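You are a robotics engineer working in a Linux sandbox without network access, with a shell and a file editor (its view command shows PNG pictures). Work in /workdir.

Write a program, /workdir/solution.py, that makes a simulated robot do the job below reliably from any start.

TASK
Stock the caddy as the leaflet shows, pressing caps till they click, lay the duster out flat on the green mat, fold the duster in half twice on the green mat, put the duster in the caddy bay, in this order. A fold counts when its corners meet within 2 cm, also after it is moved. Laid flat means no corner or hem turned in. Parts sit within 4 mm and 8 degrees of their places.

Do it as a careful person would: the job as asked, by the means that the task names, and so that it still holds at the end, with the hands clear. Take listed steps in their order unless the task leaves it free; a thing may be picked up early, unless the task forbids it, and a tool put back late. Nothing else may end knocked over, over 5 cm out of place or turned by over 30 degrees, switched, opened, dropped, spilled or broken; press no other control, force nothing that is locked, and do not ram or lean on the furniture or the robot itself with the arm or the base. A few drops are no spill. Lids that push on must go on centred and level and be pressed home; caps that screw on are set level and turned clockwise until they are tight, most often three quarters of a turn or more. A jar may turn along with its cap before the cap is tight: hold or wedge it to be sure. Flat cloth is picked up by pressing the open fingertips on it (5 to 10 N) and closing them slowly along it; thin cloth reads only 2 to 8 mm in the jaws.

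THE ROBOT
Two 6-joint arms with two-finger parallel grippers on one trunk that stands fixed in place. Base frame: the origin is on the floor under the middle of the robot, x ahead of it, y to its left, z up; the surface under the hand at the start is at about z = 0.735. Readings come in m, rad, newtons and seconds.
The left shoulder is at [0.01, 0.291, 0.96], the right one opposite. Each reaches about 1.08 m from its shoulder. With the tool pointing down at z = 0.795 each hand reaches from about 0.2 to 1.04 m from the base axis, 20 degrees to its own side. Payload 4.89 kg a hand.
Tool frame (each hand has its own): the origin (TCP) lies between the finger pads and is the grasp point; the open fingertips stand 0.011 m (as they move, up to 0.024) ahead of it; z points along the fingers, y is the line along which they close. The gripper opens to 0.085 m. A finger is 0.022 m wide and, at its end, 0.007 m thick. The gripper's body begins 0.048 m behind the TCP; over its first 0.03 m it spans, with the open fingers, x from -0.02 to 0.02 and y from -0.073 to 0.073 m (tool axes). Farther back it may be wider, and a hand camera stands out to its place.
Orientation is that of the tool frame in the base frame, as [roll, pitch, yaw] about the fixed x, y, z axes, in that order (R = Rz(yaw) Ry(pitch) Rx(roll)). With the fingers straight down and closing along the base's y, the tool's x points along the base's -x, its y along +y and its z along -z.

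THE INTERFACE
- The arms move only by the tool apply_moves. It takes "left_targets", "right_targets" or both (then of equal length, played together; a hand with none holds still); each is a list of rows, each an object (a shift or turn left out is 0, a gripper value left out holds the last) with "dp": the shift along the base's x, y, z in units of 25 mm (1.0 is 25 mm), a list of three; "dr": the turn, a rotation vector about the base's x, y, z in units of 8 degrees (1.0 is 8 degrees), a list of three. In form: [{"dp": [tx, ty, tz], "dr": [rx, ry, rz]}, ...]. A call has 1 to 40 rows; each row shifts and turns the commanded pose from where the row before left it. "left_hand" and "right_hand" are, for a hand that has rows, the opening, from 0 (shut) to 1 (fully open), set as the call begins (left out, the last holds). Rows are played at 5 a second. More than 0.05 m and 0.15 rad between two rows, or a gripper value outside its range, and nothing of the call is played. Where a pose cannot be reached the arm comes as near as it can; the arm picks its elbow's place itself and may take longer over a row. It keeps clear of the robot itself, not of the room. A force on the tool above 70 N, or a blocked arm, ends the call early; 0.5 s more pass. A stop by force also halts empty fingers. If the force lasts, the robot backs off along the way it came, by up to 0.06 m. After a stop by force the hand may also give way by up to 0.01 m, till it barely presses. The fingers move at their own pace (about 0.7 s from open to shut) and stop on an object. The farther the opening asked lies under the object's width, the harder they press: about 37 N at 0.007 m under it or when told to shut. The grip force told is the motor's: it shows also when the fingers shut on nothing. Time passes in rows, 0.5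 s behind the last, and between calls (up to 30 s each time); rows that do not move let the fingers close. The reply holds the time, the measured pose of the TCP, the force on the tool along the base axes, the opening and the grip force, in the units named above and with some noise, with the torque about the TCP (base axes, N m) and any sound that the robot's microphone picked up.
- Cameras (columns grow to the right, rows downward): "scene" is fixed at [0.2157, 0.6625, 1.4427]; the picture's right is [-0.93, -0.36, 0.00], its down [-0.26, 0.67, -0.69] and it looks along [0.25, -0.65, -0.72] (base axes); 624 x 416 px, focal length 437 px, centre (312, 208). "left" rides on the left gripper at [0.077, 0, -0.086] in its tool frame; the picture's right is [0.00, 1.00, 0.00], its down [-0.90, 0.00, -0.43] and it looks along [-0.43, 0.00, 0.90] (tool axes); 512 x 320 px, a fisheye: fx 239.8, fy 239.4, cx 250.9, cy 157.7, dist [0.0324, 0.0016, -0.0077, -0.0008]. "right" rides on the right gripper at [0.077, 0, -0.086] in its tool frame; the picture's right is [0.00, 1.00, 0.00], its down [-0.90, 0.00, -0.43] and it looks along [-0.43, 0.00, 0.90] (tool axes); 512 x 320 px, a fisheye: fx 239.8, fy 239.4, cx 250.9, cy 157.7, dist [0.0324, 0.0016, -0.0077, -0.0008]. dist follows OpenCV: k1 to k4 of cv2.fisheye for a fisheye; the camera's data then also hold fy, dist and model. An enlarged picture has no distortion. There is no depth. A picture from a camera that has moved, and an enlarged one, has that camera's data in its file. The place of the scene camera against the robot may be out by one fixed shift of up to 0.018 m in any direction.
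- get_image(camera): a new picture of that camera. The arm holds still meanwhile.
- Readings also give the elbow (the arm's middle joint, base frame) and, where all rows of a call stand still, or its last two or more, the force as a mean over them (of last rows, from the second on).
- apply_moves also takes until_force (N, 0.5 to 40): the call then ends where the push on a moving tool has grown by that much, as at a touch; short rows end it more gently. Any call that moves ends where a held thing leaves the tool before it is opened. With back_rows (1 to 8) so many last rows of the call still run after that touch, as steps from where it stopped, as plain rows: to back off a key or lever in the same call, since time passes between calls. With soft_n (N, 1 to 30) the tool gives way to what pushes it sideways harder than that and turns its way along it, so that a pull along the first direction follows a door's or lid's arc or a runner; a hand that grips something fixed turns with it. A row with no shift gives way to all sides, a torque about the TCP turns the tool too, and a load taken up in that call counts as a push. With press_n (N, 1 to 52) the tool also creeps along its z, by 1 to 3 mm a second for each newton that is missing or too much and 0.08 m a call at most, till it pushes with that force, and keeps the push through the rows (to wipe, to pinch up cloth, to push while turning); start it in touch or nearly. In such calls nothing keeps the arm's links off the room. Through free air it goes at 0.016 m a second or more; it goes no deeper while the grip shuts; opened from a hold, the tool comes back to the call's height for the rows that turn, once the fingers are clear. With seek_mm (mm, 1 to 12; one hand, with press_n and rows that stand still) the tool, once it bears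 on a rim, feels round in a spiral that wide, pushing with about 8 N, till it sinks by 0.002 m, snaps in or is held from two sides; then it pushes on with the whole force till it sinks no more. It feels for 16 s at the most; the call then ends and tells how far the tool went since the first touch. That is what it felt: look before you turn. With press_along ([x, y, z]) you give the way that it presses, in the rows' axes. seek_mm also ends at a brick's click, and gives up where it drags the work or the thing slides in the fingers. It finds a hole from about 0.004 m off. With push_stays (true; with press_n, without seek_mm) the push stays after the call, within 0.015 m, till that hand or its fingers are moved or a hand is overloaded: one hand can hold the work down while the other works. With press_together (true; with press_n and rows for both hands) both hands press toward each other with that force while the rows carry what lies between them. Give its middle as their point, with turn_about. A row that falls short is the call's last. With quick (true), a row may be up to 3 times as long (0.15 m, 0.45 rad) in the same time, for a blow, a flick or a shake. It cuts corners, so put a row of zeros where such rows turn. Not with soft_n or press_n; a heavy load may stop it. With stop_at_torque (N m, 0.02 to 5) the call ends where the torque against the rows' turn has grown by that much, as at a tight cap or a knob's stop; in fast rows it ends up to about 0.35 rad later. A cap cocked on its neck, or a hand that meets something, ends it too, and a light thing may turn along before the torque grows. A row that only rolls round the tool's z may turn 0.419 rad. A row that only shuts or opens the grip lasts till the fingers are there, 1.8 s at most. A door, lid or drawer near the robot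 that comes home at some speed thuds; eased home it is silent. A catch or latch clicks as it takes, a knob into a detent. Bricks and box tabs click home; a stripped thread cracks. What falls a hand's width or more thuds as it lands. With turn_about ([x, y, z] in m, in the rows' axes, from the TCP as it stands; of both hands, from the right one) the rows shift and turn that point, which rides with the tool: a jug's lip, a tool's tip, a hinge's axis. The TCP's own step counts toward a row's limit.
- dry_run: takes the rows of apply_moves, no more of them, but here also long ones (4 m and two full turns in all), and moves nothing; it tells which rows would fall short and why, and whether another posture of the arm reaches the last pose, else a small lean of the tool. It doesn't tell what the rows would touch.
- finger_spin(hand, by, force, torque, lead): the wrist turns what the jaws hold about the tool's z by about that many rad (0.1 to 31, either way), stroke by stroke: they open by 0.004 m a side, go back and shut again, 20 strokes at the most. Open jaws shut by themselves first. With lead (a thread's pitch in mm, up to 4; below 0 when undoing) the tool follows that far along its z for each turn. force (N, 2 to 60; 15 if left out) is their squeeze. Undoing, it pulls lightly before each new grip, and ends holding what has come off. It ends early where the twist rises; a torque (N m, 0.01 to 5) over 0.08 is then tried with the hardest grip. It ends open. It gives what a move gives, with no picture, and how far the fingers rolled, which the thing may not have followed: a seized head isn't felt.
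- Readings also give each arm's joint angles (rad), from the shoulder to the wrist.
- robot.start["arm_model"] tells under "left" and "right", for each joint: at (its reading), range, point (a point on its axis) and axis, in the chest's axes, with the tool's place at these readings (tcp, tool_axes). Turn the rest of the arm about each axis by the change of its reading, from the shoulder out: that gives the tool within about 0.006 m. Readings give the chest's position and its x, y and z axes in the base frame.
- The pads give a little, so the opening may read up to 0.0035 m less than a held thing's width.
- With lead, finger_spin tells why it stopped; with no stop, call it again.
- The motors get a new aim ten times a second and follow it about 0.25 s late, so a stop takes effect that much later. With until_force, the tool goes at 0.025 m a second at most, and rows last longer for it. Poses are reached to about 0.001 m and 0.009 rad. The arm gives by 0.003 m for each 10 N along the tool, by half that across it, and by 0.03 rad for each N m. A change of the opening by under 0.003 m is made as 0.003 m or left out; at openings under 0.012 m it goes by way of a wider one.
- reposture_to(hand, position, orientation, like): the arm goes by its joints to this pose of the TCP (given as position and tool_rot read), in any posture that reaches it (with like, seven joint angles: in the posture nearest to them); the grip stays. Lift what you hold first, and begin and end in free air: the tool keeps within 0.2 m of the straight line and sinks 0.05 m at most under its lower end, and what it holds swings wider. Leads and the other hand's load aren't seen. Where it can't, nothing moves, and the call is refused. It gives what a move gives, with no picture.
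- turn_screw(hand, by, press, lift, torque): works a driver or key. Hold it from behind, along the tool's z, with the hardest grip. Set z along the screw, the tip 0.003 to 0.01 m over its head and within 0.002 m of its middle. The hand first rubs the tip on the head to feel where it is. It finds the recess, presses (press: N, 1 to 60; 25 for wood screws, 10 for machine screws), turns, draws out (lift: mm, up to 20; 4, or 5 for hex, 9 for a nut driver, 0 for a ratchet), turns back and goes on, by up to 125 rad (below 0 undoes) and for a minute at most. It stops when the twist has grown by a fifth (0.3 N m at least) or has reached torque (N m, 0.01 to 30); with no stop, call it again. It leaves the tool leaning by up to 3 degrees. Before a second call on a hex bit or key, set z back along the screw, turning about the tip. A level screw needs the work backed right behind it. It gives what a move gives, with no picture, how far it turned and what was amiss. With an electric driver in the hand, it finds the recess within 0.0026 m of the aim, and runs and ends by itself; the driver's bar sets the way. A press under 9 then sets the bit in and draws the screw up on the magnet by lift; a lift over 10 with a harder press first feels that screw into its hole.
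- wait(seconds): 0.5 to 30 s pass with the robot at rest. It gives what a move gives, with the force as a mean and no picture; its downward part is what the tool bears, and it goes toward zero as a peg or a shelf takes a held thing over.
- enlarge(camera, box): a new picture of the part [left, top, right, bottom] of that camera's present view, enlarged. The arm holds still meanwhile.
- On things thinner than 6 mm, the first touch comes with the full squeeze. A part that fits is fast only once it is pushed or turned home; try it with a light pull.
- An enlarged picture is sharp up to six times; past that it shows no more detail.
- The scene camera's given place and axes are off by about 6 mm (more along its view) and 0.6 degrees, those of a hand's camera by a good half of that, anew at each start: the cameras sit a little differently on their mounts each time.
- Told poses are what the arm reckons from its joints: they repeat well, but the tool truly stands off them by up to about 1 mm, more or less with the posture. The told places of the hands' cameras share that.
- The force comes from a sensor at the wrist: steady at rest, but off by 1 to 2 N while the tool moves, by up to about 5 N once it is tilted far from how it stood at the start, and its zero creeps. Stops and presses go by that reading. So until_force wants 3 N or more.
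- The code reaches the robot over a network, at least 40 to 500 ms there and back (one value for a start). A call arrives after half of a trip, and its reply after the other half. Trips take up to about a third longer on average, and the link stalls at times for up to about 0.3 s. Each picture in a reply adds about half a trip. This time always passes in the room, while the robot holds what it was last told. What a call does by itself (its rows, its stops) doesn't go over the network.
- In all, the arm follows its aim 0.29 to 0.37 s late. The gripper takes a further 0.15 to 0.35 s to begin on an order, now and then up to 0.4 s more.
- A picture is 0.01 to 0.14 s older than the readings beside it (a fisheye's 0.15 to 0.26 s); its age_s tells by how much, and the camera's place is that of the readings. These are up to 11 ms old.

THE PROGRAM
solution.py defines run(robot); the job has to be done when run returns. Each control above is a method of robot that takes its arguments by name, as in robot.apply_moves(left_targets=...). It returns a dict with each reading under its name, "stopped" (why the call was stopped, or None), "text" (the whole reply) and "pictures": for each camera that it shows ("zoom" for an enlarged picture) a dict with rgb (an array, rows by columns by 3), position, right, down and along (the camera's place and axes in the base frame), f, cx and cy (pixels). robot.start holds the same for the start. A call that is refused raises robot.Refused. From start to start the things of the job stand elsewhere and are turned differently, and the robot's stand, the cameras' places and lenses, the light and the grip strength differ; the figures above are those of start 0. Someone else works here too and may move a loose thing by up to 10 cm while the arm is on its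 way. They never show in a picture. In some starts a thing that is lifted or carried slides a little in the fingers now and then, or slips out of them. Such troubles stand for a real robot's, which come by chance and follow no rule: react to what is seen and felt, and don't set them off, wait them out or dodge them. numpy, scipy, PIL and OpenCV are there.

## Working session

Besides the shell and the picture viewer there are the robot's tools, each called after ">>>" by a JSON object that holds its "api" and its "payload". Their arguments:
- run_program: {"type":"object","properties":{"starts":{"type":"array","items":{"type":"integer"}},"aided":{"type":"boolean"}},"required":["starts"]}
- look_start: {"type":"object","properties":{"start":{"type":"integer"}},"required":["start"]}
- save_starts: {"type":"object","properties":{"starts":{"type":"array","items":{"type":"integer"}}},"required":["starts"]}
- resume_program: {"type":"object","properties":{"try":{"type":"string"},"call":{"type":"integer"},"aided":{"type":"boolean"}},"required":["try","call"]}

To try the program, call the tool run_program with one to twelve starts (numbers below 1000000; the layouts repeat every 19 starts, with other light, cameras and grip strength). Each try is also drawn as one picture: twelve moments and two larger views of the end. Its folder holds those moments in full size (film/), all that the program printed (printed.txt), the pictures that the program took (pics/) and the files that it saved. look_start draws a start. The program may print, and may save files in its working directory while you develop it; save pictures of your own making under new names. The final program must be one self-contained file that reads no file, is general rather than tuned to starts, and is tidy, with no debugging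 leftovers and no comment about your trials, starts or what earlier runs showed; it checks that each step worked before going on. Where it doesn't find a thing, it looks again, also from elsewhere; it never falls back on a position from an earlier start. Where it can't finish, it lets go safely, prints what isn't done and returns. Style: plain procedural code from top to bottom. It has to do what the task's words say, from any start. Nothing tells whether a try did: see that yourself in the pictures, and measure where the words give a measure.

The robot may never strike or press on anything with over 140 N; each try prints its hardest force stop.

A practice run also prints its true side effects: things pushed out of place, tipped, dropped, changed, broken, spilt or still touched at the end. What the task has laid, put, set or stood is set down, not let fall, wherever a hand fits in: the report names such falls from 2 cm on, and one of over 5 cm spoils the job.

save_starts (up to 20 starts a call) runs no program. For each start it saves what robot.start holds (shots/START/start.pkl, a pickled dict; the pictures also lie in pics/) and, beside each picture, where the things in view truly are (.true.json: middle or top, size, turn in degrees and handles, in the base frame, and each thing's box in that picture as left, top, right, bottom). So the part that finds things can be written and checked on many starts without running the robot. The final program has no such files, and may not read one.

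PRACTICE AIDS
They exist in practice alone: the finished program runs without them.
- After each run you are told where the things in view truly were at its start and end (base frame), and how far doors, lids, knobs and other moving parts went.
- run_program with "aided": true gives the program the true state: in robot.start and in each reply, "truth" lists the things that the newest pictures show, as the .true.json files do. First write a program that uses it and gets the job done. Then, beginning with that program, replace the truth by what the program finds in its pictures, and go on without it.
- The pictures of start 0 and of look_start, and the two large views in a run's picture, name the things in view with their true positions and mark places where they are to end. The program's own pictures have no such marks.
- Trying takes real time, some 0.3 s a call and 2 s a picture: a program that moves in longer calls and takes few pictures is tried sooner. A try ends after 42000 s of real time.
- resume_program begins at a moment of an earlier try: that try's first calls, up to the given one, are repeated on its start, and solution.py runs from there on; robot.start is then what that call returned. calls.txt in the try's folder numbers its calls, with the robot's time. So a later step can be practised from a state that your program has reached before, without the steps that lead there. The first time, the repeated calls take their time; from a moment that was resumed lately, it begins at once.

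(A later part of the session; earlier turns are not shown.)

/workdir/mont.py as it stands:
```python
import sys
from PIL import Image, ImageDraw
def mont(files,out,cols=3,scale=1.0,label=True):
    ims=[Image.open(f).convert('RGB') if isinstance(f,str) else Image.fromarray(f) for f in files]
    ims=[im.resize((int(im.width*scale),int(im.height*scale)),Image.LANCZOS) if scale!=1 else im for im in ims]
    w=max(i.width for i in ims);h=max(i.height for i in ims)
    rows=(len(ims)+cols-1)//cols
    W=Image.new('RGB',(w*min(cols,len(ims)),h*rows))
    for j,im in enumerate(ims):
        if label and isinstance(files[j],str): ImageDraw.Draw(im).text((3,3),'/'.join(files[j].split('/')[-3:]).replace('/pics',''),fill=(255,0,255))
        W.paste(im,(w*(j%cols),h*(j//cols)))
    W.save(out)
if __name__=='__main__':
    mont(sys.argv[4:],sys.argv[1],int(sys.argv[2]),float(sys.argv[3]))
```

```bash
cd /workdir && ls runs | tr '\n' ' '; grep -l "weight\|lifted caddy\|wall" runs/0[01]*/log.txt
```

```text
003_start0 004_start0 004_start13 004_start4 005_start0 006_start0 006_start1 006_start18 006_start6 007_start0 007_start1 007_start14 007_start18 008_start0 008_start19 009_start0 009_start1 009_start18 009_start19 009_start20 009_start6 010_start6 011_start0 011_start1 011_start18 011_start19 011_start37 011_start6 012_start0 013_start10 013_start11 013_start12 013_start14 013_start15 013_start2 013_start24 013_start28 013_start3 013_start32 013_start35 013_start7 014_start0 014_start7 015_start3 016_start0 016_start10 016_start3 016_start7 017_start0 017_start10 017_start3 017_start7 018_start0 018_start16 018_start2 018_start7 019_start0 019_start1 019_start18 019_start6 020_start0 020_start1 020_start18 020_start6 021_start0 021_start1 021_start18 021_start6 022_start18 023_start0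 024_start0 025_start0 026_start0 027_start0 028_start0 029_start0 030_start0 031_start0 032_start0 033_start0 034_start0 035_start0 036_start0 037_start0 038_start0 039_start0 040_start0 041_start0 042_start0 043_start0 044_start0 045_start0 046_start0 047_start0 048_start0 049_start0 
```

```bash
cd /workdir && python3 mont.py v/b.png 10 0.3 runs/021_start*/plan*.png; for s in 0 1 6 18; do echo == $s; grep -E "edge lay|hems|flat\?|span" runs/021_start$s/log.txt | sed 's/np.float64//g; s/np.int64//g' | cut -c1-110 | sed 's/^\[[0-9]* w[0-9]* /[/' ; done
```

```text
== 0
[c59] hems [((-0.01153260969914971), (164))]
[c69] span 0.202 [-0.2 -2.2  0.5] [0.5 3.1 0.7] 0.0024 0.0033
[c81] flat? 0.351 [0.246 0.165 0.237 0.082] [0.03  0.012 0.017 0.02 ]
[c100] hems [((-0.022964554146882043), (75)), ((-0.023533509122044254), (185))]
[c111] span 0.348 [-0.3 -2.6  0.7] [0.  4.9 0.4] 0.0024 0.0033
[c123] flat? 0.522 [0.261 0.342 0.066 0.284] [0.009 0.009 0.005 0.004]
[c123] edge lay flip 0.046 -0.004 0.012
[c128] edge lay flip 0.046 -0.004 0.012
[c147] flat? 0.491 [0.247 0.337 0.074 0.264] [0.01  0.017 0.006 0.017]
[c147] edge lay flip 0.046 -0.004 0.012
[c160] span 0.24 [-0.1 -0.8  0.1] [0.5 3.7 0.3] 0.0021 0.0027
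[c172] flat? 0.975 [0.286 0.256 0.291 0.288] [0.005 0.004 0.033 0.004]
[c172] edge lay flip 0.04 0.002 0
[c184] span 0.252 [ 0.  -1.4 -0.8] [ 0.3  4.  -0.1] 0.0021 0.0009
[c196] flat? 0.49 [0.279 0.07  0.299 0.186] [0.012 0.006 0.014 0.027]
[c196] edge lay flip 0.04 0.002 0.012
[c213] span 0.244 [-1.  -1.5  0.4] [ 0.9  3.8 -0.2] 0.0015 0.0024
[c225] flat? 0.977 [0.291 0.252 0.288 0.283] [0.007 0.005 0.036 0.007]
[c225] edge lay flip 0.036 0.008 0.012
[c240] span 0.244 [ 0.5 -2.5  0. ] [ 1.3  4.4 -0.1] 0.0021 0.0021
[c252] flat? 0.977 [0.28  0.25  0.289 0.268] [0.011 0.007 0.033 0.008]
[c252] edge lay flip 0.046 -0.004 0.012
[c265] span 0.23 [ 0.  -0.5 -0.7] [ 1.2  3.3 -0.3] 0.0024 0.0024
[c277] flat? 0.992 [0.286 0.251 0.288 0.285] [0.006 0.005 0.037 0.009]
== 1
[c58] hems []
[c69] hems [((-0.020836420608684635), (7))]
[c80] span 0.316 [ 0.3 -3.  -0.3] [-0.6  3.5  0.6] 0.0025 0.0028
[c92] flat? 0.342 [0.369 0.047 0.346 0.051] [0.068 0.006 0.006 0.004]
[c111] hems [((-0.03221712287365942), (52))]
[c121] span 0.362 [ 0.8 -1.9 -0.3] [0.1 3.  1.3] 0.0015 0.0019
[c133] flat? 0.407 [0.365 0.061 0.387 0.021] [0.117 0.013 0.025 0.003]
[c152] hems []
[c163] hems []
[c174] hems []
[c180] flat? 0.108 [0.151 0.08  0.134 0.054] [0.039 0.017 0.007 0.004]
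[c199] hems [((-0.006152583994560931), (6))]
[c210] flat? 0.123 [0.187 0.015 0.178 0.073] [0.002 0.004 0.026 0.008]
[c229] hems []
[c240] hems [((-0.019929173039859756), (7)), ((-0.017495078443714156), (117))]
== 6
[c57] hems []
[c68] hems [((-0.04133826281083846), (29))]
[c78] span 0.346 [-0.3 -4.1 -0.5] [-1.3  3.9 -0.2] 0.0025 0.0027
[c90] flat? 0.364 [0.376 0.044 0.358 0.035] [0.106 0.006 0.023 0.006]
[c109] hems []
[c120] hems []
[c131] hems []
[c137] flat? 0.285 [0.107 0.199 0.128 0.148] [0.01  0.028 0.016 0.019]
[c156] hems [((-0.014448249894048373), (106))]
[c167] flat? 0.145 [0.152 0.093 0.149 0.055] [0.002 0.006 0.023 0.006]
[c186] hems [((-0.029449328651336294), (-50))]
[c196] span 0.258 [ 0.  -3.5 -0.1] [-1.7  3.8 -0.3] 0.0025 0.0025
[c208] flat? 0.564 [0.282 0.023 0.318 0.257] [0.053 0.006 0.026 0.003]
[c208] edge lay flip 0.036 0.008 0.012
[c213] edge lay flip 0.036 0.008 0.012
[c237] hems []
[c248] hems [((-0.02326986947913835), (256))]
[c258] span 0.259 [ 0.3 -2.8 -0.5] [-1.1  3.7 -0.6] 0.0025 0.0035
[c270] flat? 0.605 [0.245 0.093 0.289 0.292] [0.01  0.007 0.02  0.017]
[c270] edge lay flip 0.036 0.008 0.012
[c283] span 0.203 [-0.1  0.1 -0.8] [-0.1  0.5  0.2] 0.002 0.002
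[c295] flat? 0.763 [0.245 0.26  0.231 0.291] [0.023 0.016 0.034 0.014]
[c295] edge lay flip 0.046 -0.004 0.012
[c300] edge lay same 0.046 -0.004 0.012
[c313] span 0.218 [-0.3 -2.4 -0.6] [-0.5  2.8 -0.3] 0.002 0.0032
[c325] flat? 0.949 [0.262 0.285 0.256 0.291] [0.007 0.023 0.005 0.014]
[c325] edge lay flip 0.04 0.002 0
[c330] edge lay flip 0.04 0.002 0
[c345] flat? 0.954 [0.278 0.28  0.261 0.262] [0.026 0.023 0.005 0.004]
== 18
[c57] hems [((-0.035527307754805254), (99))]
[c67] span 0.331 [ 0.  -3.9 -0.8] [ 0.6  2.8 -0.4] 0.003 0.0085
[c79] flat? 0.438 [0.236 0.345 0.032 0.261] [0.016 0.023 0.003 0.022]
[c79] edge lay flip 0.04 0.002 0.012
[c92] span 0.205 [ 0.1 -3.5 -0.8] [ 0.6  2.2 -0.3] 0.0015 0.003
[c104] flat? 0.844 [0.289 0.242 0.291 0.249] [0.007 0.004 0.005 0.005]
[c104] edge lay flip 0.036 0.008 0.012
[c109] edge lay same 0.036 0.008 0.012
[c122] span 0.248 [-0.4 -1.8 -0.9] [ 0.5  0.6 -0.4] 0.003 0.0033
[c134] flat? 0.843 [0.244 0.295 0.228 0.292] [0.003 0.014 0.004 0.004]
[c134] edge lay flip 0.046 -0.004 0.012
[c147] span 0.245 [-0.7 -3.6 -0.2] [ 0.6  2.5 -0.3] 0.0019 0.0019
[c159] flat? 0.995 [0.294 0.277 0.29  0.291] [0.014 0.003 0.008 0.005]
[c159] edge lay flip 0.04 0.002 0
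[c174] flat? 0.991 [0.289 0.276 0.279 0.273] [0.014 0.004 0.018 0.015]
[c174] edge lay same 0.04 0.002 0.012
[c187] span 0.232 [-1.  -3.3 -0.8] [ 0.7  2.1 -0.1] 0.0015 0.0022
[c199] flat? 0.976 [0.25  0.292 0.269 0.285] [0.004 0.038 0.009 0.01 ]
```

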